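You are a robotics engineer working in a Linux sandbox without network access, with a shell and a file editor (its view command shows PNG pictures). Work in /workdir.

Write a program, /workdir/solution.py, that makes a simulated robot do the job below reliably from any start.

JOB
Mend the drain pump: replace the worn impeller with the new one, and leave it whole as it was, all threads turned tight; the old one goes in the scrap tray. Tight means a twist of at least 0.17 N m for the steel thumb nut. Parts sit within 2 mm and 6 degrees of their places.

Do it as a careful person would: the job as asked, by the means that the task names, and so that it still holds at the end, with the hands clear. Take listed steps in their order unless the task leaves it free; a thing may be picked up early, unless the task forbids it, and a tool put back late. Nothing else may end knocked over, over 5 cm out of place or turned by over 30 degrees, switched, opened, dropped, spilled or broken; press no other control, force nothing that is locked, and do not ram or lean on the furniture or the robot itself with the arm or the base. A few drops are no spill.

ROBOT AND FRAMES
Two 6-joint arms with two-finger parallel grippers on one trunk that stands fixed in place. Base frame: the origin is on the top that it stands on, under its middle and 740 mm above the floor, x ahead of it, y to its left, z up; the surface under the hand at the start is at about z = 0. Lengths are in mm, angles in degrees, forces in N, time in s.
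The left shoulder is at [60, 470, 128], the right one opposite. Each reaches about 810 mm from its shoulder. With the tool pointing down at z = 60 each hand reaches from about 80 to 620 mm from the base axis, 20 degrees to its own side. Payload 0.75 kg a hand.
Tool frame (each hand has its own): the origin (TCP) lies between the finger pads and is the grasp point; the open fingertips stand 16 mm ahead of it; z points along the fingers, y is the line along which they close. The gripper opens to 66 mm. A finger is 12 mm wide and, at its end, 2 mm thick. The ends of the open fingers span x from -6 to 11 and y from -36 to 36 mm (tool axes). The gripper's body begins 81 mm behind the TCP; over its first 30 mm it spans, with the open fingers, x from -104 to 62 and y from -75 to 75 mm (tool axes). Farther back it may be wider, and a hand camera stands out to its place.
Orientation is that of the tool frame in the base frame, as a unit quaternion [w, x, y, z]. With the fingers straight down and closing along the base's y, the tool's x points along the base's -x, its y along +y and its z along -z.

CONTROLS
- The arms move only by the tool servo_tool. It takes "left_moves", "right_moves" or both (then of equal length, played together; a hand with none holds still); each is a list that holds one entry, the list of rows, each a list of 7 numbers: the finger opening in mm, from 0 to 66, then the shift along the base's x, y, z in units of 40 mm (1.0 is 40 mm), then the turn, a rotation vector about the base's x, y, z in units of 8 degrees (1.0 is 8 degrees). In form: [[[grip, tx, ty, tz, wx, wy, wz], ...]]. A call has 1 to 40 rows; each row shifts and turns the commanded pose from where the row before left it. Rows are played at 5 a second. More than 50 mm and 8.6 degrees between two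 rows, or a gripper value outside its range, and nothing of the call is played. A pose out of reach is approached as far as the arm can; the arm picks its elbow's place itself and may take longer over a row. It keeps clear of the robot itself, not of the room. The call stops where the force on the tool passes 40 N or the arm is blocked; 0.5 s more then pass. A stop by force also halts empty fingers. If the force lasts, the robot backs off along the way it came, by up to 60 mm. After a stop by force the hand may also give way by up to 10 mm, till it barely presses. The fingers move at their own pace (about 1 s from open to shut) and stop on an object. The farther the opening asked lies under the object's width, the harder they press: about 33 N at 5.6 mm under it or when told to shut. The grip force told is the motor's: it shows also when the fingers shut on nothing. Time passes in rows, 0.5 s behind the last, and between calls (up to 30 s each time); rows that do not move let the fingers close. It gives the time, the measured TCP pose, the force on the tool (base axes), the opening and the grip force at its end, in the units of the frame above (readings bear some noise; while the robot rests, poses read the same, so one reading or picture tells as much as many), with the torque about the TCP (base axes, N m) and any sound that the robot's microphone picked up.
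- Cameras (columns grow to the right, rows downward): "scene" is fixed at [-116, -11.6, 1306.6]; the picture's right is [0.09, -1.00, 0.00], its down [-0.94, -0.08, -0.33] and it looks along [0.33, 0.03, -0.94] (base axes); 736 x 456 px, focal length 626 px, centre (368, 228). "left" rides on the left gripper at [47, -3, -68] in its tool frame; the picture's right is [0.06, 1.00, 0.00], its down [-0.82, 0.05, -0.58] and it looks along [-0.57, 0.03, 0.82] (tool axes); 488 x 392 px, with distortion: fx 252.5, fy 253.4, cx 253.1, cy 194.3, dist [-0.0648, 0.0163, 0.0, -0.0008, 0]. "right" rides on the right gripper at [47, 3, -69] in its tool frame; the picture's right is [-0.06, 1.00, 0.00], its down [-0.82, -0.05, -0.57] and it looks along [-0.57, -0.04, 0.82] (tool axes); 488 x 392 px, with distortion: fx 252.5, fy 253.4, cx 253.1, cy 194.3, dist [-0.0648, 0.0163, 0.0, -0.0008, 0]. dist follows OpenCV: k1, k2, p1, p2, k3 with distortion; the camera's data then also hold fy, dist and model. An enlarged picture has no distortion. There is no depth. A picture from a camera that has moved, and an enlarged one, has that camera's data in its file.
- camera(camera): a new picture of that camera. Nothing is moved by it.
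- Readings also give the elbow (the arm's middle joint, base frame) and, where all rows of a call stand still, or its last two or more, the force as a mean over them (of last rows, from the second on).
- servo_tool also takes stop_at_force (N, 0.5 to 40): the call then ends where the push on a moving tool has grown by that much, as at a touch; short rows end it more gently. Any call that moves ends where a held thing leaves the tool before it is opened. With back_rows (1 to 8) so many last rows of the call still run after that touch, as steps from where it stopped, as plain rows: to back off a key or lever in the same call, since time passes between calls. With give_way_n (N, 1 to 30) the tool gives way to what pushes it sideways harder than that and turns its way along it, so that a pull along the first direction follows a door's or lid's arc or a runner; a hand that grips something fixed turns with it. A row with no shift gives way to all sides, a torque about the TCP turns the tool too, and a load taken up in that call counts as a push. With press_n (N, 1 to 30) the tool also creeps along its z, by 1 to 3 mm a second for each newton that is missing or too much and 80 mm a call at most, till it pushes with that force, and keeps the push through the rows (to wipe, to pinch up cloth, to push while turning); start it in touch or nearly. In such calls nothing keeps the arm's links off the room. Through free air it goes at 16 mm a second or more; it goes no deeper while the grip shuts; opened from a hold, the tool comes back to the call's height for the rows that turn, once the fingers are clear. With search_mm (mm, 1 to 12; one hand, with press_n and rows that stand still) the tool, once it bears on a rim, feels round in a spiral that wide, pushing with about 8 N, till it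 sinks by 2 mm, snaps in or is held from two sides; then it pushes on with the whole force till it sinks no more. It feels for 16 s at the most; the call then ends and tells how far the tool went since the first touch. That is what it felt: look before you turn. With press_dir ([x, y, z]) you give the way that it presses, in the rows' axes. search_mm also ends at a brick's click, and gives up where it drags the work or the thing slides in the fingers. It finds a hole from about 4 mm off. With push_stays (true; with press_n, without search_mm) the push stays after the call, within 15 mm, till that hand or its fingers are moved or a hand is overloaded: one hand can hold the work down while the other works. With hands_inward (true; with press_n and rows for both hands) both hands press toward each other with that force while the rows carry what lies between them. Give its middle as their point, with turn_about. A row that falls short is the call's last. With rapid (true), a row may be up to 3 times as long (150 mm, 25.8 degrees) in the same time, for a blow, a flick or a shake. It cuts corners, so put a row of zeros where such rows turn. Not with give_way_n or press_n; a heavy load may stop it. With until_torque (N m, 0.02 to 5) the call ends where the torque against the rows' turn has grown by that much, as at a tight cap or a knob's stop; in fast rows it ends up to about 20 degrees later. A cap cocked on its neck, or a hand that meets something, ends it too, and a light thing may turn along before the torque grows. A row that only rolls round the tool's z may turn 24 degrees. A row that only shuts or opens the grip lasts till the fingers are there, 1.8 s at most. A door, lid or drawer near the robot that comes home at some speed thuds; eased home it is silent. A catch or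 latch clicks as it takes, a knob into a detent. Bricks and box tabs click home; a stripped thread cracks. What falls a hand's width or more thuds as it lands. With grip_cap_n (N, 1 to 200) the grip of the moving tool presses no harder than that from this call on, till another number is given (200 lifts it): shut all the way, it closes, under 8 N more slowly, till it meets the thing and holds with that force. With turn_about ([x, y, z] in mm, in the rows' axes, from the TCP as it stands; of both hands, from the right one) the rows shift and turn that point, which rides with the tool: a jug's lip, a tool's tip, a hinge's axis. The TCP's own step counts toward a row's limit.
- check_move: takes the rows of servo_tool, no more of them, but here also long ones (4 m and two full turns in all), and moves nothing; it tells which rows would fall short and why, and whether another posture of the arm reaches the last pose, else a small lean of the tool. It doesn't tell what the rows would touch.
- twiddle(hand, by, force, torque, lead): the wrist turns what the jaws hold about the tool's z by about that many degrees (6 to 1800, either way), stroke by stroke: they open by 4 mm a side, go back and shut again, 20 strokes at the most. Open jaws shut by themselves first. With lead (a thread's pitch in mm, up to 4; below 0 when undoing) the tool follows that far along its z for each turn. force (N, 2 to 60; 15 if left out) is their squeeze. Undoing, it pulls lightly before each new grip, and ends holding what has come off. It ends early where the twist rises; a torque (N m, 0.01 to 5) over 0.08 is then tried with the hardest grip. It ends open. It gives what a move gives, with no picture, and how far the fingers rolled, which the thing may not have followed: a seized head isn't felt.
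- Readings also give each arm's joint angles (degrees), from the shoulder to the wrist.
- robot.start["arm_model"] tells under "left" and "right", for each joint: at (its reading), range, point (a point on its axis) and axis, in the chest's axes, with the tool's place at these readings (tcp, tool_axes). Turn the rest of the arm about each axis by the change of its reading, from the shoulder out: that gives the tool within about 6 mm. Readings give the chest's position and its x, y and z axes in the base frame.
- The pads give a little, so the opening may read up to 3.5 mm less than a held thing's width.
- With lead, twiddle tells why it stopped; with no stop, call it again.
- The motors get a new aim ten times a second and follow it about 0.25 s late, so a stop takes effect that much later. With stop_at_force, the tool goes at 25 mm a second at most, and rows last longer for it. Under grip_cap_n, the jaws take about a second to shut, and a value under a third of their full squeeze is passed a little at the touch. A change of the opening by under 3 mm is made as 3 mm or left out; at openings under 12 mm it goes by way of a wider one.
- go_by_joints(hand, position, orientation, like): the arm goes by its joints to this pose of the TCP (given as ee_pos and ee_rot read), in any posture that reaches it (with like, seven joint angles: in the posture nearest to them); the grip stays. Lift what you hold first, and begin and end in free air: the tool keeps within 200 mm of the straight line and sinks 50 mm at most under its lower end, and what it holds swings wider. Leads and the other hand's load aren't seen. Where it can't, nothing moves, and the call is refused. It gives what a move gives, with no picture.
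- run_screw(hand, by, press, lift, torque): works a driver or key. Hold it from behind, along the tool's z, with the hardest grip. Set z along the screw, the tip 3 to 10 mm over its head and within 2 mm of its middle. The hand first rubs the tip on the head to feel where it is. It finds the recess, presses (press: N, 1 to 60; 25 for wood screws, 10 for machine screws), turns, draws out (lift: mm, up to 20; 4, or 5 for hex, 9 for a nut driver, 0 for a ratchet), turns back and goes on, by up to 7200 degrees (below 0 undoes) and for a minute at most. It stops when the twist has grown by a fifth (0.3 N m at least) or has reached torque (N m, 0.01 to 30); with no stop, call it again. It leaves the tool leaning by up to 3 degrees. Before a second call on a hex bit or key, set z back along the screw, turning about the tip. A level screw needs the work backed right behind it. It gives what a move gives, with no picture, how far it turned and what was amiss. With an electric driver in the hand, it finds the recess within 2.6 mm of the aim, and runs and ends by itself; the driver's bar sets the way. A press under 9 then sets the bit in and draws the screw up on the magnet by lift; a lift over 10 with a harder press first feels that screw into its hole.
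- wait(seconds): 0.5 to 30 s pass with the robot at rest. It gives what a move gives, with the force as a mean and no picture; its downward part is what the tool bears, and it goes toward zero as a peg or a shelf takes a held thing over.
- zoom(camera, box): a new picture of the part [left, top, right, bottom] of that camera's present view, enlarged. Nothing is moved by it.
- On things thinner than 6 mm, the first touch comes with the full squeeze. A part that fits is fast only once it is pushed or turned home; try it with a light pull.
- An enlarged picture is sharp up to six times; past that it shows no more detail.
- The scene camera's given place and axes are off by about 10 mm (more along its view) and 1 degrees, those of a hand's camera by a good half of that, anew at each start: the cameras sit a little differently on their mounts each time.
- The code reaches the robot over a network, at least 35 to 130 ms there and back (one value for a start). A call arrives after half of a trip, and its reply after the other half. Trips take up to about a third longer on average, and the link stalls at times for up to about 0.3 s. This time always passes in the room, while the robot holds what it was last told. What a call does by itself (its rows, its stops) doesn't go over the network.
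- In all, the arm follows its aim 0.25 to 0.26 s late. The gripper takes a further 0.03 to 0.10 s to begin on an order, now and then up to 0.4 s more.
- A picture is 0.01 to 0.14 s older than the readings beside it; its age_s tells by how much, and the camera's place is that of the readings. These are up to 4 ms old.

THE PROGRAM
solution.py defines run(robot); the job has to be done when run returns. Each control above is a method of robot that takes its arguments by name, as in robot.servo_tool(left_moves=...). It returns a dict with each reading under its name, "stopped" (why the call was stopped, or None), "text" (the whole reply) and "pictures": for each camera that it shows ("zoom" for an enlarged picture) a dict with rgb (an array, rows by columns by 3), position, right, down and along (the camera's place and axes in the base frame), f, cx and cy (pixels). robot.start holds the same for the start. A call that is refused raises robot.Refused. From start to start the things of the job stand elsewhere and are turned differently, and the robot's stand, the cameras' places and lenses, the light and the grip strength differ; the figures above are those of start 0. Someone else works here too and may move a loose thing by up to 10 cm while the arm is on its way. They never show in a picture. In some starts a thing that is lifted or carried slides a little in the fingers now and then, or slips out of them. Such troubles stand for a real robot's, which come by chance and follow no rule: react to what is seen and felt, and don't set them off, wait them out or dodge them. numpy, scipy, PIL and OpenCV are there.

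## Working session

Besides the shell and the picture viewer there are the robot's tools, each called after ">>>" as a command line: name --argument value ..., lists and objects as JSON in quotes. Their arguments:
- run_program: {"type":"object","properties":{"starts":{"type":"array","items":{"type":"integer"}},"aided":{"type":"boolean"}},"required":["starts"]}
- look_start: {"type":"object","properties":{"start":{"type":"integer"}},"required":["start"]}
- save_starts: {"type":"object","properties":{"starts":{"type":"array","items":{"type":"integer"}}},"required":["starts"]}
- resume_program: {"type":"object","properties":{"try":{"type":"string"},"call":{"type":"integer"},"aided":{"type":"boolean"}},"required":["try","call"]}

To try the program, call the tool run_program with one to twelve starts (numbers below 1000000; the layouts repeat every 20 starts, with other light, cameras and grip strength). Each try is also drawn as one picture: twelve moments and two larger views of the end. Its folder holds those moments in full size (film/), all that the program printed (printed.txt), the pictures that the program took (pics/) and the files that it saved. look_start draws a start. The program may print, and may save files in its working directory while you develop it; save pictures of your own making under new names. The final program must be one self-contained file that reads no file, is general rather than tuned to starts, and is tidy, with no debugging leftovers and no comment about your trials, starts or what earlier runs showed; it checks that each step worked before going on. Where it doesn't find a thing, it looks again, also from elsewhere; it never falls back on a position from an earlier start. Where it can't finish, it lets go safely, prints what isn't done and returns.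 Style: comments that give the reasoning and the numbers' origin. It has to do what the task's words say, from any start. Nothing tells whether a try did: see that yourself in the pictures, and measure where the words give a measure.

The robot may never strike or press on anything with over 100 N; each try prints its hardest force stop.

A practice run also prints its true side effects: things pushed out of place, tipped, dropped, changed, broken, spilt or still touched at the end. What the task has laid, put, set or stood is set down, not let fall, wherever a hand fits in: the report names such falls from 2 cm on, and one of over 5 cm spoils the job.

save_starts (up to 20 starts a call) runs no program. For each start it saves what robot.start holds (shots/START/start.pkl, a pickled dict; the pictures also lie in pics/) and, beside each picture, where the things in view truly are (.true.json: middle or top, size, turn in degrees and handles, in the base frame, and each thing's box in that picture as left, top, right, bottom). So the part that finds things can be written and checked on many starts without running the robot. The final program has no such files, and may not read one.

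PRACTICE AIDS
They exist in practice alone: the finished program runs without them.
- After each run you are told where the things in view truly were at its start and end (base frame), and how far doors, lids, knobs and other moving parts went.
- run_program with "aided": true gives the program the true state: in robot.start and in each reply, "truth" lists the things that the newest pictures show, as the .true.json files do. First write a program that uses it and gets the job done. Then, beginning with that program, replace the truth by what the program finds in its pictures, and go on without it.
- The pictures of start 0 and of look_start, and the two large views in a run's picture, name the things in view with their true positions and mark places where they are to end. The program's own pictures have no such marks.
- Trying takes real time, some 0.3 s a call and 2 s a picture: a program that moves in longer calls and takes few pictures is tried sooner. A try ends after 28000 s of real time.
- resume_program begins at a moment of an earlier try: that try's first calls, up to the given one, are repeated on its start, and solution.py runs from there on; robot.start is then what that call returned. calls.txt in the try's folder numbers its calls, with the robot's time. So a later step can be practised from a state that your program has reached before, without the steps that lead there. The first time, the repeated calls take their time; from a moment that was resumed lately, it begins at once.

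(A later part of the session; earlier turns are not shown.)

>>> run_program --starts '[14]' --aided true

```text
start 14: the program ran to its end; ended at 134 s after 98 calls; force stops 0; side effects: none; picture: runs/008_start14/film.png
truly, at the start (base frame, mm): pump motor middle [235.0, 12.0, 56.0], turned -157.0 degrees; new impeller middle [368.0, 311.0, 18.0], turned -81.0 degrees; lint strainer middle [234.0, 15.0, 95.0], turned -157.0 degrees; pump cover middle [234.0, 15.0, 113.0], turned -157.0 degrees; steel thumb nut middle [289.0, 39.0, 103.0], turned -157.0 degrees; steel thumb nut middle [179.0, -8.0, 103.0], turned -157.0 degrees; scrap tray top [417.0, -258.0, 4.0], turned -72.0 degrees; scrap tray middle [417.0, -258.0, 18.0], turned -72.0 degrees; pump leaflet middle [610.0, 50.0, 133.0], turned -90.0 degrees; pump parts tray middle [348.0, 368.0, 8.0], turned -81.0 degrees
truly, at the end (base frame, mm): pump motor middle [235.0, 12.0, 56.0], turned -157.0 degrees; new impeller middle [368.0, 311.0, 18.0], turned -81.0 degrees; lint strainer middle [234.0, 15.0, 95.0], turned -157.0 degrees; pump cover middle [234.0, 15.0, 113.0], turned -157.0 degrees; steel thumb nut middle [289.0, 39.0, 103.0], turned -157.0 degrees; steel thumb nut middle [179.0, -8.0, 103.0], turned -157.0 degrees; scrap tray top [417.0, -258.0, 4.0], turned -72.0 degrees; pump leaflet middle [610.0, 50.0, 133.0], turned -90.0 degrees; scrap tray middle [417.0, -258.0, 18.0], turned -72.0 degrees; pump parts tray middle [348.0, 368.0, 8.0], turned -81.0 degrees
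down12 2 {} mean [ 0.11  0.02 -2.2 ] sd [0.52 0.07 2.01] up [-2.4   0.06 -3.15] [0.47 0.04 1.93]
down12 8 {} mean [ 0.17 -0.14 -3.75] sd [0.3  0.06 1.28] up [-2.53 -0.09 -4.22] [0.29 0.07 1.49]
down12 25 {} mean [ 0.1  -0.12 -6.72] sd [0.27 0.08 1.48] up [-2.5  -0.11 -7.3 ] [0.28 0.09 1.41]
down12 4 {'stop_at_force': 30} mean [ 0.2  -0.08 -7.2 ] sd [0.33 0.11 1.02] up [-2.56 -0.07 -8.17] [0.28 0.06 1.86]
62.060214042663574
stair 1
[-0.63 -0.09 -3.7 ] [2.05 0.53 1.3 ]
[-0.32 -0.16 -4.5 ] [2.28 0.51 2.1 ]
[-0.32 -0.16 -3.1 ] [1.35 0.71 0.9 ]
[-0.36 -0.02 -6.6 ] [4.73 0.34 2.3 ]
[-0.65 -0.31 -8.5 ] [5.31 0.34 1.3 ]
[-0.43 -0.33 -7.1 ] [ 3.59 -0.61  0.7 ]
[ 0.31 -0.07 -5.8 ] [ 3.98 -0.14  2.2 ]
[ 0.57 -0.22 -5.7 ] [3.74 0.23 1.9 ]
[ 0.98 -0.11 -5.7 ] [4.2  0.42 1.1 ]
[ 0.31 -0.07 -8.8 ] [ 5.9  -0.23  2.2 ]
stair 4
[-1.66 -0.06 -4.3 ] [-2.1   0.77 -0.5 ]
[-0.24 -0.21 -5.4 ] [ 4.17 -0.02  2.  ]
[-0.27 -0.07 -5.1 ] [ 2.8  -0.38  0.8 ]
[ 0.14  0.04 -4.1 ] [3.44 1.1  2.4 ]
[ 0.14  0.04 -5.  ] [ 3.21 -0.27  0.6 ]
[ 0.22 -0.02 -5.6 ] [ 2.42 -0.04  1.9 ]
[ 0.   0.  -8.5] [ 5.1  -0.81  2.  ]
[ 0.09 -0.05 -9.  ] [ 5.03 -0.53  1.9 ]
[-0.36 -0.02 -9.5 ] [4.94 0.1  0.8 ]
[ 0.4  -0.12 -8.8 ] [5.52 0.11 1.6 ]
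[0, 0, 0] [-0.22  0.02 -9.7 ] [5.76 0.31 2.2 ]
[0, 0, 0] [-0.31  0.07 -9.8 ] [ 5.06 -0.67  1.7 ]
[0.01, 0, 0] [-0.4   0.12 -9.8 ] [5.52 0.11 1.3 ]
[0.01, 0, 0] [-0.4   0.12 -9.8 ] [4.87 0.38 2.2 ]
[0.01, 0, 0] [-0.48  0.17 -9.9 ] [ 4.51 -0.23  2.  ]
[0.1, 0, 0] [-0.26  0.15 -9.9 ] [ 4.79 -0.16  2.1 ]
[0.1, 0, 0] [-0.58 -0.   -9.8 ] [-0.99  1.28 -1.4 ]
[0.1, 0, 0] [-0.55 -0.14 -9.7 ] [-2.21 -0.2  -0.4 ]
[0, 0.5, 0] [-0.63 -0.09 -9.7 ] [-0.19 -0.12 -1.5 ]
[0, 0.5, 0] [-0.63 -0.09 -9.6 ] [-2.56  0.   -0.5 ]
[0, 0.5, 0] [-0.63 -0.09 -9.5 ] [-1.35 -0.71 -1.1 ]
[0, 0.5, 0] [-0.58 -0.   -9.4 ] [-0.6  -0.23 -0.1 ]
[0, 0.5, 0] [-1.08 -0.06 -9.3 ] [-3.48 -0.97 -1.7 ]
[0, 0.5, 0] [-1.01  0.25 -9.3 ] [-0.11 -0.98 -0.1 ]
[0.5, 0, 0] [-0.74  0.32 -9.3 ] [-0.4  0.7 -0.1]
[0.5, 0, 0] [-1.05  0.39 -9.2 ] [-4.   -0.08 -1.5 ]
[0.5, 0, 0] [-1.05  0.39 -9.1 ] [-3.13 -0.59 -2.4 ]
[0.5, 0, 0] [-1.    0.47 -9.  ] [-3.84 -0.99 -2.  ]
[0.5, 0, 0] [-0.5   0.53 -6.8 ] [-5.81 -0.4  -0.7 ]
[-0.5, 0, 0] [-0.45  0.61 -6.8 ] [-3.68 -0.73 -1.4 ]
[-0.5, 0, 0] [-0.4  0.7 -6.8] [-1.85 -0.77 -0.6 ]
[-0.5, 0, 0] [-0.4  0.7 -6.8] [-1.44  0.5   0.  ]
[-0.5, 0, 0] [ 0.1   0.76 -6.8 ] [ 2.63 -0.27  0.9 ]
[-0.5, 0, 0] [ 0.1   0.76 -6.9 ] [ 2.54 -0.81  1.3 ]
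```

```bash
cd /workdir; cat $(ls -d runs/* | tail -1)/printed.txt | head -30
```

```text
down12 2 {} mean [ 0.11  0.02 -2.2 ] sd [0.52 0.07 2.01] up [-2.4   0.06 -3.15] [0.47 0.04 1.93]
down12 8 {} mean [ 0.17 -0.14 -3.75] sd [0.3  0.06 1.28] up [-2.53 -0.09 -4.22] [0.29 0.07 1.49]
down12 25 {} mean [ 0.1  -0.12 -6.72] sd [0.27 0.08 1.48] up [-2.5  -0.11 -7.3 ] [0.28 0.09 1.41]
down12 4 {'stop_at_force': 30} mean [ 0.2  -0.08 -7.2 ] sd [0.33 0.11 1.02] up [-2.56 -0.07 -8.17] [0.28 0.06 1.86]
62.060214042663574
stair 1
[-0.63 -0.09 -3.7 ] [2.05 0.53 1.3 ]
[-0.32 -0.16 -4.5 ] [2.28 0.51 2.1 ]
[-0.32 -0.16 -3.1 ] [1.35 0.71 0.9 ]
[-0.36 -0.02 -6.6 ] [4.73 0.34 2.3 ]
[-0.65 -0.31 -8.5 ] [5.31 0.34 1.3 ]
[-0.43 -0.33 -7.1 ] [ 3.59 -0.61  0.7 ]
[ 0.31 -0.07 -5.8 ] [ 3.98 -0.14  2.2 ]
[ 0.57 -0.22 -5.7 ] [3.74 0.23 1.9 ]
[ 0.98 -0.11 -5.7 ] [4.2  0.42 1.1 ]
[ 0.31 -0.07 -8.8 ] [ 5.9  -0.23  2.2 ]
stair 4
[-1.66 -0.06 -4.3 ] [-2.1   0.77 -0.5 ]
[-0.24 -0.21 -5.4 ] [ 4.17 -0.02  2.  ]
[-0.27 -0.07 -5.1 ] [ 2.8  -0.38  0.8 ]
[ 0.14  0.04 -4.1 ] [3.44 1.1  2.4 ]
[ 0.14  0.04 -5.  ] [ 3.21 -0.27  0.6 ]
[ 0.22 -0.02 -5.6 ] [ 2.42 -0.04  1.9 ]
[ 0.   0.  -8.5] [ 5.1  -0.81  2.  ]
[ 0.09 -0.05 -9.  ] [ 5.03 -0.53  1.9 ]
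[-0.36 -0.02 -9.5 ] [4.94 0.1  0.8 ]
[ 0.4  -0.12 -8.8 ] [5.52 0.11 1.6 ]
[0, 0, 0] [-0.22  0.02 -9.7 ] [5.76 0.31 2.2 ]
[0, 0, 0] [-0.31  0.07 -9.8 ] [ 5.06 -0.67  1.7 ]
[0.01, 0, 0] [-0.4   0.12 -9.8 ] [5.52 0.11 1.3 ]
```

```bash
cd /workdir; ls; wc -l src/*.py dev/*.py
```

```text
dev
m1.png
m2.png
pics
runs
shots
solution.py
src
start0
   74 src/a_geom.py
   87 src/b_models.py
  122 src/c_vision.py
  262 src/d_hand.py
   24 dev/a3.py
   36 dev/a4.py
   42 dev/base.py
   20 dev/e1.py
   24 dev/e2.py
   28 dev/e3.py
   29 dev/e4.py
   42 dev/e5.py
   23 dev/e6.py
   47 dev/f1.py
   51 dev/f2.py
   22 dev/f3.py
   29 dev/g1.py
   10 dev/g2.py
   36 dev/geofit.py
   29 dev/hook.py
   18 dev/kin.py
   25 dev/models.py
   12 dev/mont.py
  126 dev/vis.py
 1218 total
```

```bash
cd /workdir; cat src/a_geom.py src/b_models.py src/c_vision.py
```

```text
import cv2
import numpy as np
from numpy.linalg import inv, norm
from scipy.optimize import least_squares
from scipy.spatial.transform import Rotation


# ---------------------------------------------------------------- geometry (mm, degrees)

UP = np.array([0.0, 0.0, 1.0])
DOWN = np.diag([-1.0, 1.0, -1.0])  # fingers down, closing along the base's y


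def rot(vector):
    return Rotation.from_rotvec(np.array(vector, float), degrees=True).as_matrix()


def rot_z(angle):
    return rot([0, 0, angle])


def rotvec(R):
    return Rotation.from_matrix(R).as_rotvec(degrees=True)


def pose(R=np.eye(3), t=(0, 0, 0)):
    T = np.eye(4)
    T[:3, :3], T[:3, 3] = R, t
    return T


def shift(x=0, y=0, z=0):
    return pose(t=(x, y, z))


def turn_at(R, point):
    """The motion that turns by R about a point."""
    return pose(R, point - R @ point)


def apply(T, points):
    return np.asarray(points, float) @ T[:3, :3].T + T[:3, 3]


def unit(v):
    return v / (norm(v, axis=-1, keepdims=True) + 1e-12)


def wrap(angle, period=360):
    return (angle + period / 2) % period - period / 2


def bearing(v):
    return np.degrees(np.arctan2(v[1], v[0]))


def heading(angle):
    return np.array([np.cos(np.radians(angle)), np.sin(np.radians(angle)), 0.0])


def swing(a, b):
    """The shortest rotation (a vector) that takes direction a to direction b."""
    axis = np.cross(a, b)
    return unit(axis) * np.degrees(np.arctan2(norm(axis), a @ b))


def tilt(T):
    return norm(swing(UP, T[:3, 2]))


def upright(T):
    return pose(rot(swing(T[:3, 2], UP)) @ T[:3, :3], T[:3, 3])


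# ---------------------------------------------------------------- shapes of the parts

def segment(a, b, step):
    n = int(norm(b - a) / step)
    return a + np.outer((np.arange(n) + 0.5) / max(n, 1), b - a), np.tile(unit(b - a), (n, 1))


class Cylinder:
    """An upright cylinder or tube. edges: which of top, bottom and sides show as edges."""

    def __init__(self, r, z0, z1, x=0, bore=0, edges="tbs"):
        self.r, self.z0, self.z1, self.bore, self.edges = r, z0, z1, bore, edges
        self.middle = np.array([x, 0, (z0 + z1) / 2])

    def outline(self, eye, step):
        foot = self.middle * [1, 1, 0]
        for kind, r, z in (("t", self.r, self.z1), ("t", self.bore, self.z1),
                           ("b", self.r, self.z0), ("b", self.bore, self.z0)):
            if kind in self.edges and r:
                a = np.linspace(0, 2 * np.pi, max(8, int(2 * np.pi * r / step)), endpoint=False)
                yield (foot + np.c_[r * np.cos(a), r * np.sin(a), z + 0 * a],
                       np.c_[-np.sin(a), np.cos(a), 0 * a])
        distance = norm((eye - foot)[:2])
        if "s" in self.edges and distance > self.r:
            for side in (1, -1):
                rim = foot + self.r * heading(bearing(eye - foot) + side * np.degrees(np.arccos(self.r / distance)))
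                yield segment(rim + self.z0 * UP, rim + self.z1 * UP, step)

    def hides(self, points, eye, margin=0.25):
        d = eye - points + 1e-9
        a, b = (self.z0 + margin - points[:, 2]) / d[:, 2], (self.z1 - margin - points[:, 2]) / d[:, 2]
        enter, leave = np.maximum(np.minimum(a, b), 0), np.minimum(np.maximum(a, b), 1)
        o, d = (points - self.middle)[:, :2], d[:, :2]
        closest = np.clip(-(o * d).sum(1) / (d * d).sum(1), enter, leave)
        near, first, last = (norm(o + d * t[:, None], axis=1) for t in (closest, enter, leave))
        return (enter < leave) & (near < self.r - margin) & (np.maximum(first, last) > self.bore + margin)


class Box:
    """A box with edges rounded by r, turned about the z axis by yaw."""

    def __init__(self, x, y, z, r=0, edges="tbs", yaw=0):
        self.lo, self.hi = np.sort(np.array([x, y, z], float)).T
        self.r, self.edges, self.R = r, edges, rot_z(yaw)
        self.middle = self.R @ (self.lo + self.hi) / 2

    def outline(self, eye, step):
        lo, hi, eye = self.lo + self.r, self.hi - self.r, eye @ self.R
        for axis in range(3):
            across = [i for i in range(3) if i != axis]
            for signs in ((-1, -1), (-1, 1), (1, -1), (1, 1)):
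                if ("s" if axis == 2 else "t" if signs[1] > 0 else "b") not in self.edges:
                    continue
                side = np.zeros(3)
                side[across] = signs
                a, b = np.where(side > 0, hi, lo), np.where(side >= 0, hi, lo)
                out = np.zeros(3)
                if self.r:  # a rounded edge shows only where it is part of the silhouette
                    out = unit(np.cross(b - a, eye - a))
                    out *= self.r * np.sign(out @ side)
                    if (out * side < -1e-9).any():
                        continue
                points, tangents = segment(a + out, b + out, step)
                yield points @ self.R.T, tangents @ self.R.T

    def hides(self, points, eye, margin=0.25):
        points, margin = points @ self.R, margin + 0.3 * self.r
        d = eye @ self.R - points + 1e-9
        a, b = (self.lo + margin - points) / d, (self.hi - margin - points) / d
        return np.maximum(np.minimum(a, b).max(1), 0) < np.minimum(np.maximum(a, b).min(1), 1)


MOTOR = [Cylinder(31.9, 64, 86, edges="bs"), Box((-79.7, 79.7), (-55, 55), (0, 5.5), edges="t"),
         Box((-33, 33), (-30, 30), (5.5, 46.8)),
         Box((2, 31.8), (-50, -30.1), (10.4, 50.3), 4.7), Box((-31.8, -2), (-50, -30.1), (10.4, 50.3), 4.7),
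         Cylinder(20, 46, 64, edges=""), Box((-68.7, 68.7), (-8.75, 8.75), (72.5, 83), 1.5),
         Box((-9, 9), (28, 62), (64, 82), edges="")]
COVER = [Cylinder(31.05, 89.2, 95.3, edges="ts"), Cylinder(25, 95.3, 112.3), Cylinder(15, 112.3, 137, bore=11.8),
         Box((-70.8, -29), (-9.8, 9.8), (89.2, 95.4)), Box((29, 70.8), (-9.8, 9.8), (89.2, 95.4)), Cylinder(30, 86, 89.2, edges="")]
NUTS = [Cylinder(12, 102.3, 111.5, 60), Cylinder(12, 102.3, 111.5, -60)]
WHOLE = MOTOR + COVER + NUTS

# The outline of a fingertip as the hand's camera sees it, in the tool's frame with y counted from the
# finger's inner face: along its near outer edge to the tip, across the tip, back along its far edge.
FINGERTIP = np.array([[11.2, 9.3, 0], [8.2, 1.6, 16], [8.2, 0, 16], [-2.3, 0, 16], [-9.2, 1.9, -4]])


# ---------------------------------------------------------------- pictures and edge fitting

class View:
    """A picture as an ideal pinhole camera would have taken it."""

    def __init__(self, picture):
        rgb = np.ascontiguousarray(picture["rgb"])
        self.f = picture["f"]
        self.centre = np.array([picture["cx"], picture["cy"]]) - 0.5  # pixel 0 spans 0 to 1
        if "dist" in picture:
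            K = np.array([[self.f, 0, self.centre[0]], [0, self.f, self.centre[1]], [0, 0, 1]])
            real = K.copy()
            real[1, 1] = picture["fy"]
            rgb = cv2.undistort(rgb, real, np.array(picture["dist"], float), None, K)
        self.rgb = rgb
        self.size = np.array(rgb.shape[1::-1])
        axes = np.array([picture["right"], picture["down"], picture["along"]]).T
        self.given = pose(Rotation.from_matrix(axes).as_matrix(), picture["position"])
        self.pose = self.given  # a hand replaces this by its calibrated pose
        self.blocked = np.zeros(rgb.shape[:2], np.uint8)  # pixels that the fingers cover
        # The square root evens out the contrast of edges in light and in shadow.
        self.image = cv2.GaussianBlur(16 * np.sqrt(rgb.astype(np.float32) + 4), (0, 0), 0.7)

    def pixel(self, seen):
        """Pixels of points given in the camera's frame."""
        return self.centre + self.f * seen[..., :2] / np.maximum(seen[..., 2:], 1e-3)

    def project(self, points):
        return self.pixel(apply(inv(self.pose), points))

    def ray(self, pixel):
        return self.pose[:3, :3] @ np.r_[(np.asarray(pixel) - self.centre) / self.f, 1]

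    def on_plane(self, pixel, z):
        ray = self.ray(pixel)
        return self.pose[:3, 3] + ray * (z - self.pose[2, 3]) / min(ray[2], -1e-3)

    def shows(self, pixels):
        inside = ((pixels > 3) & (pixels < self.size - 4)).all(-1)
        col, row = np.clip(pixels, 0, self.size - 1).astype(int).T
        return inside & (self.blocked[row, col] == 0)

    def sample(self, pixels, image=None):
        pixels = pixels.astype(np.float32)
        return cv2.remap(self.image if image is None else image, pixels[..., 0], pixels[..., 1],
                         cv2.INTER_CUBIC, borderMode=cv2.BORDER_REPLICATE)

    def edges_across(self, pixels, normals, reach, count=3):
        """Offsets and strengths of the strongest edges along each normal."""
        s = np.arange(-reach - 1.5, reach + 1.75, 0.5)
        along = normals[:, ::-1] * [1, -1]
        line = pixels[:, None] + s[None, :, None] * normals[:, None]
        profile = sum(self.sample(line + k * along[:, None]) for k in (-1.5, 0, 1.5)) / 3
        slope = norm(profile[:, 2:] - profile[:, :-2], axis=2)
        a, b, c = slope[:, :-2], slope[:, 1:-1], slope[:, 2:]
        peaks = np.where((b > a) & (b >= c) & (b > 3), b, 0)  # below 3 it is the camera's grain
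        offsets = s[2:-2] + 0.25 * (a - c) / np.minimum(a - 2 * b + c, -1e-6)
        best = np.argsort(-peaks, 1)[:, :count]
        return np.take_along_axis(offsets, best, 1), np.take_along_axis(peaks, best, 1)


def match(view, solids, T, others=(), spacing=4):
    """The visible edge points of a model at pose T, their pixels and their normals."""
    to_camera = inv(view.pose) @ T
    eye = inv(to_camera)[:3, 3]
    depth = norm(apply(to_camera, solids[0].middle))
    points, tangents = map(np.vstack, zip(*(e for s in solids for e in s.outline(eye, spacing * depth / view.f))))
    seen = apply(to_camera, points)
    keep = view.shows(view.pixel(seen)) & (seen[:, 2] > 20)
    points, tangents = points[keep], tangents[keep]
    keep = np.ones(len(points), bool)
    for body, place in [(solids, T), *others]:
        local, local_eye = apply(inv(place) @ T, points), apply(inv(place), view.pose[:3, 3])
        for solid in body:
            keep &= ~solid.hides(local, local_eye)
    points, tangents = points[keep], tangents[keep]
    pixels = view.pixel(apply(to_camera, points))
    along = unit(view.pixel(apply(to_camera, points + 0.01 * tangents)) - pixels)
    return points, pixels, along[:, ::-1] * [-1, 1]


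def fit(view, solids, T, reaches=(12, 8, 5, 3, 2), others=(), slack=(20, 8), pivot=None):
    """Moves a model from pose T until its edges lie on the picture's.

    slack is how far (mm, degrees; a pair, or six values in the base's axes) the true pose may lie
    from T. Returns the pose and the share of the model's visible edges that were found.
    """
    pivot = solids[0].middle if pivot is None else np.asarray(pivot, float)
    stiffness = 1 / np.repeat(slack, 6 // len(slack)).astype(float) ** 2
    start, to_camera = T, inv(view.pose)
    for reach in reaches:
        points, pixels, normals = match(view, solids, T, others)
        if len(points) < 12:
            return T, 0.0
        offsets, strength = view.edges_across(pixels, normals, reach)
        for k in range(6):
            width = max(0.6, 0.5 * reach * 0.8 ** k)
            world, centre = apply(T, points), apply(T, pivot)
            seen = apply(to_camera, world)
            miss = offsets - ((view.pixel(seen) - pixels) * normals).sum(1)[:, None]
            # Each point is drawn to its candidate edges by their strength and nearness.
            pull = strength / (strength + 8) * np.exp(-0.5 * (miss / width) ** 2)
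            total = pull.sum(1)
            # Neighbouring points err alike, so about eight of them count as one measurement.
            weight = total / (total + 0.3) / (8 * width ** 2)
            grad = np.c_[normals, -(normals * seen[:, :2]).sum(1) / seen[:, 2]] * view.f / seen[:, 2:]
            grad = grad @ to_camera[:3, :3]
            J = np.c_[grad, np.radians(np.cross(world - centre, grad))]
            drift = np.r_[centre - apply(start, pivot), rotvec(T[:3, :3] @ start[:3, :3].T)]
            step = np.linalg.solve(J.T @ (J * weight[:, None]) + np.diag(stiffness),
                                   J.T @ (weight * (pull * miss).sum(1) / (total + 1e-9)) - stiffness * drift)
            T = shift(*step[:3]) @ turn_at(rot(step[3:]), centre) @ T
    return T, float(((np.abs(miss) < 1.2) & (strength > 0)).any(1).mean())


def colour_masks(rgb):
    r, g, b = cv2.GaussianBlur(rgb.astype(np.float32), (0, 0), 1).transpose(2, 0, 1)
    return {"yellow": (np.minimum(r, g) - b > 0.45 * r + 4) & (g > 0.62 * r) & (g < 1.12 * r) & (r > 35),
            "red": (r > 1.8 * g + 8) & (r > 1.8 * b + 8),
            "blue": (b > 1.25 * r + 6) & (b > 1.06 * g)}
```

```bash
cd /workdir; cat src/d_hand.py dev/hook.py dev/e5.py
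```

```text
# ---------------------------------------------------------------- one arm

class Trouble(Exception):
    """A step did not work and trying again did not help."""


def tool(point, yaw, lean=0):
    """A tool pose: fingers down, turned by yaw, then leaning about the line along which they close.

    At yaw 0 the hand's camera is on the robot's side; a positive lean points the fingers away from it.
    """
    return pose(rot_z(yaw) @ rot([0, -lean, 0]) @ DOWN, point)


class Hand:
    def __init__(self, robot, name, state):
        self.robot, self.name, self.state = robot, name, state
        arm = robot.start["arm_model"][name]
        joints = np.array(arm["point"])
        self.shoulder = joints[1] + robot.start["chest position"]
        self.upper, self.fore = norm(joints[3] - joints[1]), norm(joints[5] - joints[3])
        self.length = norm(arm["tcp"] - joints[5])
        self.side = np.sign(self.shoulder[1])
        self.grip = 66
        self.offsets = np.zeros(6)  # true joint angles less those read
        first = View(robot.start["pictures"][name])
        self.given_mount = inv(self.read) @ first.given
        self.mount = self.given_mount  # the camera in the tool's frame
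        self.lens = first.f, first.centre + 0.5, first.size
        self.pads = np.zeros((2, 3))  # how far each finger sits from where it should

    def value(self, key):
        return self.state[f"{self.name}_{key}"]

    @property
    def gap(self):
        return self.value("finger_gap")

    @property
    def read(self):
        w, x, y, z = self.value("ee_rot")
        return pose(Rotation.from_quat([x, y, z, w]).as_matrix(), self.value("ee_pos"))

    @property
    def pose(self):
        return self.corrected(self.read, self.offsets)

    def posture(self, T):
        """Wrist, elbow and the wrist's pitch axis of the elbow-up arm with its tool at T."""
        wrist = apply(T, [0, 0, -self.length])
        span = wrist - self.shoulder
        across = unit(np.cross(UP, span))
        cos = (self.upper ** 2 + span @ span - self.fore ** 2) / (2 * self.upper * norm(span))
        elbow = self.shoulder + rot(-across * np.degrees(np.arccos(min(cos, 1)))) @ unit(span) * self.upper
        return wrist, elbow, across, unit(np.cross(wrist - elbow, T[:3, 2]))

    def corrected(self, T, offsets):
        """Where the tool at T gets to when each of the six joints turns by its offset."""
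        wrist, elbow, across, pitch_axis = self.posture(T)
        joints = ((self.shoulder, UP), (self.shoulder, across), (elbow, across),
                  (wrist, unit(wrist - elbow)), (wrist, pitch_axis), (wrist, T[:3, 2]))
        for (point, axis), angle in reversed(list(zip(joints, offsets))):
            T = turn_at(rot(axis * angle), point) @ T
        return T

    def reading_for(self, T):
        aim = T
        for _ in range(3):
            aim = aim @ inv(self.corrected(aim, self.offsets)) @ T
        return aim

    def azimuth(self, point):
        return bearing(point - self.shoulder)

    def roll(self, T):
        """The last joint's angle: 0 with the camera toward the shoulder."""
        pitch_axis = self.posture(T)[3]
        return np.degrees(np.arctan2(T[:3, 0] @ pitch_axis * -1, T[:3, 1] @ pitch_axis))

    def spare_reach(self, T):
        """How many mm the arm could stretch further at T; below 0 where a joint would be at its end."""
        aim = self.reading_for(T)
        wrist, elbow, _, _ = self.posture(aim)
        spare = self.upper + self.fore - max(norm(wrist - self.shoulder),
                                             norm(apply(T, [0, 0, -self.length]) - self.shoulder))
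        pitch = norm(swing(unit(wrist - elbow), aim[:3, 2]))
        limits = (121 - pitch, 168 - abs(self.roll(aim)), norm((T[:3, 3] - self.shoulder)[:2]) - 190)
        return spare if min(limits) > 0 else min(limits)

    def within_reach(self, T, spare=10):
        """T, leaning outward about the grasp point as far as the arm needs to get there."""
        across = np.cross(UP, heading(self.azimuth(T[:3, 3])))
        for lean in range(0, 61, 2):
            leaning = turn_at(rot(-across * lean), T[:3, 3]) @ T
            if self.spare_reach(leaning) >= spare:
                return leaning
        return T

    def call(self, control, **options):
        reply = getattr(self.robot, control)(**options)
        self.state.update(reply)
        return reply

    def play(self, readings, grips=None, **options):
        """Leads the tool through these poses (as they would be read); returns why it stopped, if it did."""
        rows, last = [], self.read
        for k, T in enumerate(readings):
            rows.append([float(self.grip if grips is None else grips[k]), *((T[:3, 3] - last[:3, 3]) / 40).tolist(),
                         *(rotvec(T[:3, :3] @ last[:3, :3].T) / 8).tolist()])
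            last = T
        for k in range(0, len(rows), 40):
            stopped = self.call("servo_tool", **{f"{self.name}_moves": [rows[k:k + 40]]}, **options)["stopped"]
            if stopped:
                return stopped
        return None

    def path(self, a, b, step):
        """Poses on the straight line from a to b, with the wrist rolling the way that its range allows."""
        leans = [swing(-UP, T[:3, 2]) for T in (a, b)]
        yaws = [self.azimuth(T[:3, 3]) + wrap(bearing(-(rot(-lean) @ T[:3, 0])) - self.azimuth(T[:3, 3]))
                for T, lean in zip((a, b), leans)]
        n = int(max(norm(b[:3, 3] - a[:3, 3]) / step, (abs(yaws[1] - yaws[0]) + norm(leans[1] - leans[0])) / 8)) + 1
        return [pose(rot(leans[0] + s * (leans[1] - leans[0])) @ rot_z(yaws[0] + s * (yaws[1] - yaws[0])) @ DOWN,
                     a[:3, 3] + s * (b[:3, 3] - a[:3, 3])) for s in np.arange(1, n + 1) / n]

    def move(self, *targets, step=25, **options):
        """Moves the tool through these true poses."""
        stops = [self.read] + [self.reading_for(T) for T in targets]
        return self.play([T for a, b in zip(stops, stops[1:]) for T in self.path(a, b, step)], **options)

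    def nudge(self, offset, turn=(0, 0, 0), about=None, rows=1, **options):
        """Shifts and turns the commanded pose (in the base's axes, about a point given in the tool's frame)."""
        start = self.read
        centre = apply(start, (0, 0, 0) if about is None else about)
        return self.play([shift(*(s * np.array(offset, float))) @ turn_at(rot(s * np.array(turn, float)), centre) @ start
                          for s in np.arange(1, rows + 1) / rows], **options)

    def error(self, target, point):
        """The shift of a point of the tool and the turn that would bring the tool to target."""
        now = self.pose
        return apply(target, point) - apply(now, point), rotvec(target[:3, :3] @ now[:3, :3].T)

    def settle(self, target, point=(0, 0, 12), within=(1.0, 1.5), tries=14):
        """Brings a point of the tool to its place at target (within so many mm sideways and in height).

        Friction holds each joint until the command has moved 2 to 3 mm on, so the error is fed back at
        0.6 of its size: that crosses the dead band in a few calls and does not swing.
        """
        for _ in range(tries):
            offset, turn = self.error(target, point)
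            if norm(offset[:2]) < within[0] and abs(offset[2]) < within[1] and norm(turn) < 1.5:
                return True
            self.nudge(0.6 * offset, 0.5 * turn, point)
        return False

    def set_grip(self, opening, **options):
        self.grip = opening
        self.nudge((0, 0, 0), rows=2, **options)
        return self.gap

    def camera_pose(self):
        return self.pose @ self.mount

    def finger_outline(self, finger, gap):
        sign = (1, -1)[finger]
        return (FINGERTIP + [0, gap / 2, 0]) * [1, sign, 1] + self.pads[finger]

    def look(self, points=None, margin=12):
        """A picture enlarged to hold these points of the base frame, or the whole view."""
        if points is None:
            picture = self.robot.camera(camera=self.name)["pictures"][self.name]
        else:
            f, centre, size = self.lens
            seen = apply(inv(self.camera_pose()), np.atleast_2d(points))
            pixels = np.clip(centre + f * seen[:, :2] / np.maximum(seen[:, 2:], 10), 0, size)
            lo, hi = pixels.min(0) - margin, pixels.max(0) + margin
            half = size / 2 * np.clip(((hi - lo) / size).max(), 1 / 5, 0.92)
            middle = np.clip((lo + hi) / 2, half, size - half)
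            box = np.round(np.r_[middle - half, middle + half]).astype(int).tolist()
            picture = self.robot.zoom(camera=self.name, box=box)["pictures"]["zoom"]
        view = View(picture)
        view.read, view.gap, view.pose = self.read, self.gap, self.camera_pose()
        for finger in (0, 1):
            corners = view.pixel(apply(inv(self.mount), self.finger_outline(finger, self.gap)))
            ends = [corners[tip] + 3000 * unit(corners[end] - corners[tip]) for tip, end in ((1, 0), (3, 4))]
            polygon = np.round(np.vstack([ends[0], corners[1:4], ends[1]])).astype(np.int32)
            cv2.fillPoly(view.blocked, [polygon], 1)
            cv2.polylines(view.blocked, [polygon], True, 1, int(2.4 * view.f / 90) + 3)  # 1.2 mm all round
        return view

    def see_fingers(self):
        """Finds the camera's true place on the hand from the fingertips at two openings."""
        views = []
        for opening in (30, 58):
            self.set_grip(opening)
            views.append(self.look(apply(self.pose, [[x, y, 8] for x in (-25, 25) for y in (-44, 44)])))
        spots = [(i, s) for i, n in enumerate((12, 1, 8, 12)) for s in (np.arange(n) + 1) / (n + 1)]

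        def outline(view, finger, offset):
            corners = self.finger_outline(finger, view.gap) - self.pads[finger]
            points = np.array([corners[i] + s * (corners[i + 1] - corners[i]) for i, s in spots])
            pixels = view.pixel(apply(inv(self.given_mount), points + np.asarray(offset)[..., None, :]))
            corners = view.pixel(apply(inv(self.given_mount), corners))
            along = unit(np.diff(corners, axis=0))[[i for i, _ in spots]]
            return pixels, along[:, ::-1] * [-1, 1] * (1, -1)[finger]  # the normals point outward

        # The mount is some 5 mm off, so all places within 13 mm are tried for dark inside, light outside.
        grid = np.mgrid[-13:13.1, -13:13.1, -12:12.1:3].reshape(3, -1).T
        score = 0
        for view in views:
            grey = cv2.GaussianBlur(np.log(view.rgb.max(2).astype(np.float32) + 8), (0, 0), 1.5)
            for finger in (0, 1):
                pixels, normals = outline(view, finger, grid)
                contrast = view.sample(pixels + 5 * normals, grey) - view.sample(pixels - 5 * normals, grey)
                score = score + np.clip(contrast, -0.4, 0.4).mean(1)
        x = np.r_[grid[np.argmax(score)], np.zeros(6)]
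        for reach in (9, 5, 3):
            found = []
            for view in views:
                for finger in (0, 1):
                    pixels, normals = outline(view, finger, x[:3] + x[3:].reshape(2, 3)[finger])
                    offsets, strength = view.edges_across(pixels, normals, reach, 1)
                    found.append((view, finger, pixels + offsets * normals, strength[:, 0] > 6))

            def misses(x):
                # Fingers sit about 0.6 mm off each and have a little play, worth 2 px.
                parts = [x[3:] / 0.6]
                for view, finger, edge, valid in found:
                    pixels, normals = outline(view, finger, x[:3] + x[3:].reshape(2, 3)[finger])
                    parts.append(((pixels - edge) * normals).sum(1)[valid] / 2)
                return np.concatenate(parts)
            result = least_squares(misses, x, loss="soft_l1")
            x = result.x
        self.finger_mount = shift(*-x[:3]) @ self.given_mount
        self.mount, self.pads = self.finger_mount, x[3:].reshape(2, 3)
        return (np.abs(result.fun[6:]) < 1).sum() / (4 * len(spots))

    def calibrate(self, sightings, pump):
        """Fits the joints' offsets, the camera's mount and the pump's place to sightings of the pump.

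        A sighting is a pose as read and the pump's pose in the camera's frame. The spreads allowed are
        those given for the robot: the wrist's joints err by degrees, the big joints by half a degree.
        """
        tip = np.array([0, 0, 16.0])

        def unpack(x):
            mount = shift(*x[6:9]) @ turn_at(rot(x[9:12]), tip) @ self.finger_mount
            return x[:6], mount, pose(rot_z(x[14]) @ pump[:3, :3], pump[:3, 3] + [x[12], x[13], 0])

        def misses(x):
            offsets, mount, place = unpack(x)
            parts = [x / [0.5, 0.5, 0.5, 3, 3, 3, 0.6, 0.5, 0.8, 0.5, 0.5, 0.5, 50, 50, 20]]
            for read, seen in sightings:
                T = self.corrected(read, offsets) @ mount @ seen
                parts.append((apply(T, 100 * UP) - apply(place, 100 * UP)) / 0.6)
                parts.append(rotvec(T[:3, :3] @ place[:3, :3].T) / [0.2, 0.2, 0.4])
            return np.concatenate(parts)
        result = least_squares(misses, np.zeros(15))
        self.offsets, self.mount, place = unpack(result.x)
        return place, float(np.sqrt(np.mean(result.fun[15:] ** 2)))




# ======== dev hooks
import os, pickle, time
np.set_printoptions(precision=2, suppress=True, linewidth=200)
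class Rec:
    def __init__(s, robot): s.r=robot; s.start=robot.start; s.Refused=robot.Refused; s.n=0; s.log=[]; s.truth=robot.start.get('truth'); s.pic=0
    def __getattr__(s, k):
        def f(**kw):
            r=getattr(s.r,k)(**kw); s.n+=1
            if r.get('pictures'): s.pic=s.n
            if r.get('truth'): s.truth=r['truth']
            if r.get('stopped') or 'sound' in r['text'] or 'heard' in r['text']: print('   [%d %s] stopped=%s'%(s.n,k,r.get('stopped')),[l for l in r['text'].split('\n') if not l.startswith(('left','right','chest','clock'))])
            return r
        return f
VIEWS=[]
def keep(view,tag,**kw):
    d={k:v for k,v in view.__dict__.items() if k!='image'}; d.update(kw,tag=tag); VIEWS.append(d)
def overlay(view,items,name=None,sc=2):
    im=cv2.resize(view.rgb,None,fx=sc,fy=sc,interpolation=cv2.INTER_CUBIC)
    for k,(solids,T) in enumerate(items):
        _,px,_=match(view,solids,T,[o for j,o in enumerate(items) if j!=k],spacing=2)
        for u in np.round((px+.5)*sc-.5).astype(int): im[u[1],u[0]]=[(255,0,255),(255,255,0),(255,0,0),(0,255,255)][k%4]
    if name: cv2.imwrite(name+'.jpg',im[...,::-1],[cv2.IMWRITE_JPEG_QUALITY,93])
    return im
def true_thing(robot,name): return [t for t in robot.truth if t['name']==name and 'centre' in t]
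def show(h,t=''):
    T=h.pose; print('  ',t,'n',h.robot.n,'p',T[:3,3],'lean',swing(-UP,T[:3,2])[:2],'F',h.value('ft_force'),'T',h.value('ft_torque'),'gap',h.gap,h.value('gripper_force'),'q6',h.value('joint angles')[6],'roll %.1f'%h.roll(h.read))
def extra(r): return [l for l in r['text'].split('\n') if not l.startswith(('left_','right_','chest','clock','left j','right j'))]
BOXP=[[x,y,z] for x in(-80,80) for y in (-55,55) for z in (0,)]+[[x,0,112] for x in (-72,72)]+[[0,y,137] for y in (-15,15)]
def see(h,model,P,tag,big=False):
    v=h.look(apply(P,BOXP),margin=30 if big else 10)
    T,sc=fit(v,model,P,(20,14,10,8,5,3,2) if big else (10,6,4,3,2),pivot=(0,0,90))
    if big and sc<.7:
        m=colour_masks(v.rgb)['yellow'].astype(np.uint8); n,lab,st,ce=cv2.connectedComponentsWithStats(cv2.dilate(m,np.ones((9,9),np.uint8)))
        c=apply(P,[0,-42,38]); k=min(range(1,n),key=lambda k:norm(ce[k]-v.project(c)))
        for s in (1,.5,0):
            e=v.pose[:3,3]; P2=turn_at(rot(s*swing(unit(c-e),unit(v.ray(ce[k])))),e)@shift(*((1-s)*(v.on_plane(ce[k],38)-c)))@P
            T2,s2=fit(v,model,P2,(20,14,10,8,5,3,2),pivot=(0,0,90))
            if s2>sc: T,sc=T2,s2
    print('see',tag,'%.2f'%sc,apply(T,100*UP)-apply(P,100*UP),rotvec(T[:3,:3]@P[:3,:3].T)); keep(v,tag,P=T); return v,T,sc
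def calib(h,P):
    c=P[:3,3]; az=h.azimuth(c)
    h.move(tool(h.shoulder*[1,1,0]+300*heading(az+h.side*15)+250*UP,az))
    print('fingers',h.see_fingers(),(h.mount-h.given_mount)[:3,3],h.pads.ravel())
    S=[]
    for k,(roll,z,back) in enumerate(((0,230,20),(-65,200,10),(65,200,10),(0,180,70),(0,190,30))):
        y=az+roll
        h.move(h.within_reach(tool(c+z*UP-back*heading(y),y)))
        v,T,sc=see(h,WHOLE,P,'cal',big=k<2)
        S.append((v.read,inv(v.pose)@T)); P,rms=h.calibrate(S,P); print('   cal',rms,h.offsets,(h.mount-h.given_mount)[:3,3],P[:3,3],bearing(P[:3,0]))
    return P
def park(h):
    T=h.pose; h.move(h.within_reach(shift(0,0,max(0,200-T[2,3]))@T),tool(h.shoulder*[1,1,0]+300*heading(-h.side*15)+250*UP,-h.side*15))
def run(robot):
    robot=Rec(robot); state=dict(robot.start); L,R=Hand(robot,'left',state),Hand(robot,'right',state)
    t=true_thing(robot,'pump cover')[0]; P=pose(rot_z(t['yaw']),t['centre'][:2]+[0])
    park(R); h=L
    P=calib(h,P); yaw=bearing(P[:3,0])+90
    pickle.dump((P,h.offsets,h.mount,h.pads),open('cal.pkl','wb'))
    h.set_grip(38)
    h.move(tool(apply(P,[-60,0,150]),yaw)); v,P,sc=see(h,WHOLE,P,'hover'); show(h)
    G=tool(apply(P,[-60,0,115]),yaw)
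    h.move(shift(z=18)@G); n=robot.n; print(h.settle(shift(z=18)@G),robot.n-n); show(h)
    h.move(G,step=6); show(h); n=robot.n; print(h.settle(G),robot.n-n); show(h); v,P,sc=see(h,WHOLE,P,'atnut'); overlay(v,[(WHOLE,P)],'atnut')
    print(apply(inv(P),apply(h.pose,[0,0,16])))
    for i in range(4):
        r=h.call('twiddle',hand=h.name,by=-720,force=30,lead=-1); print(extra(r)); show(h,'tw')
        v=h.look(apply(h.pose,[[x,y,16] for x in(-30,30) for y in (-40,40)])); keep(v,'tw'); print(true_thing(robot,'steel thumb nut'))
        if h.gap<26: break
    pickle.dump(VIEWS,open('views.pkl','wb'))
```

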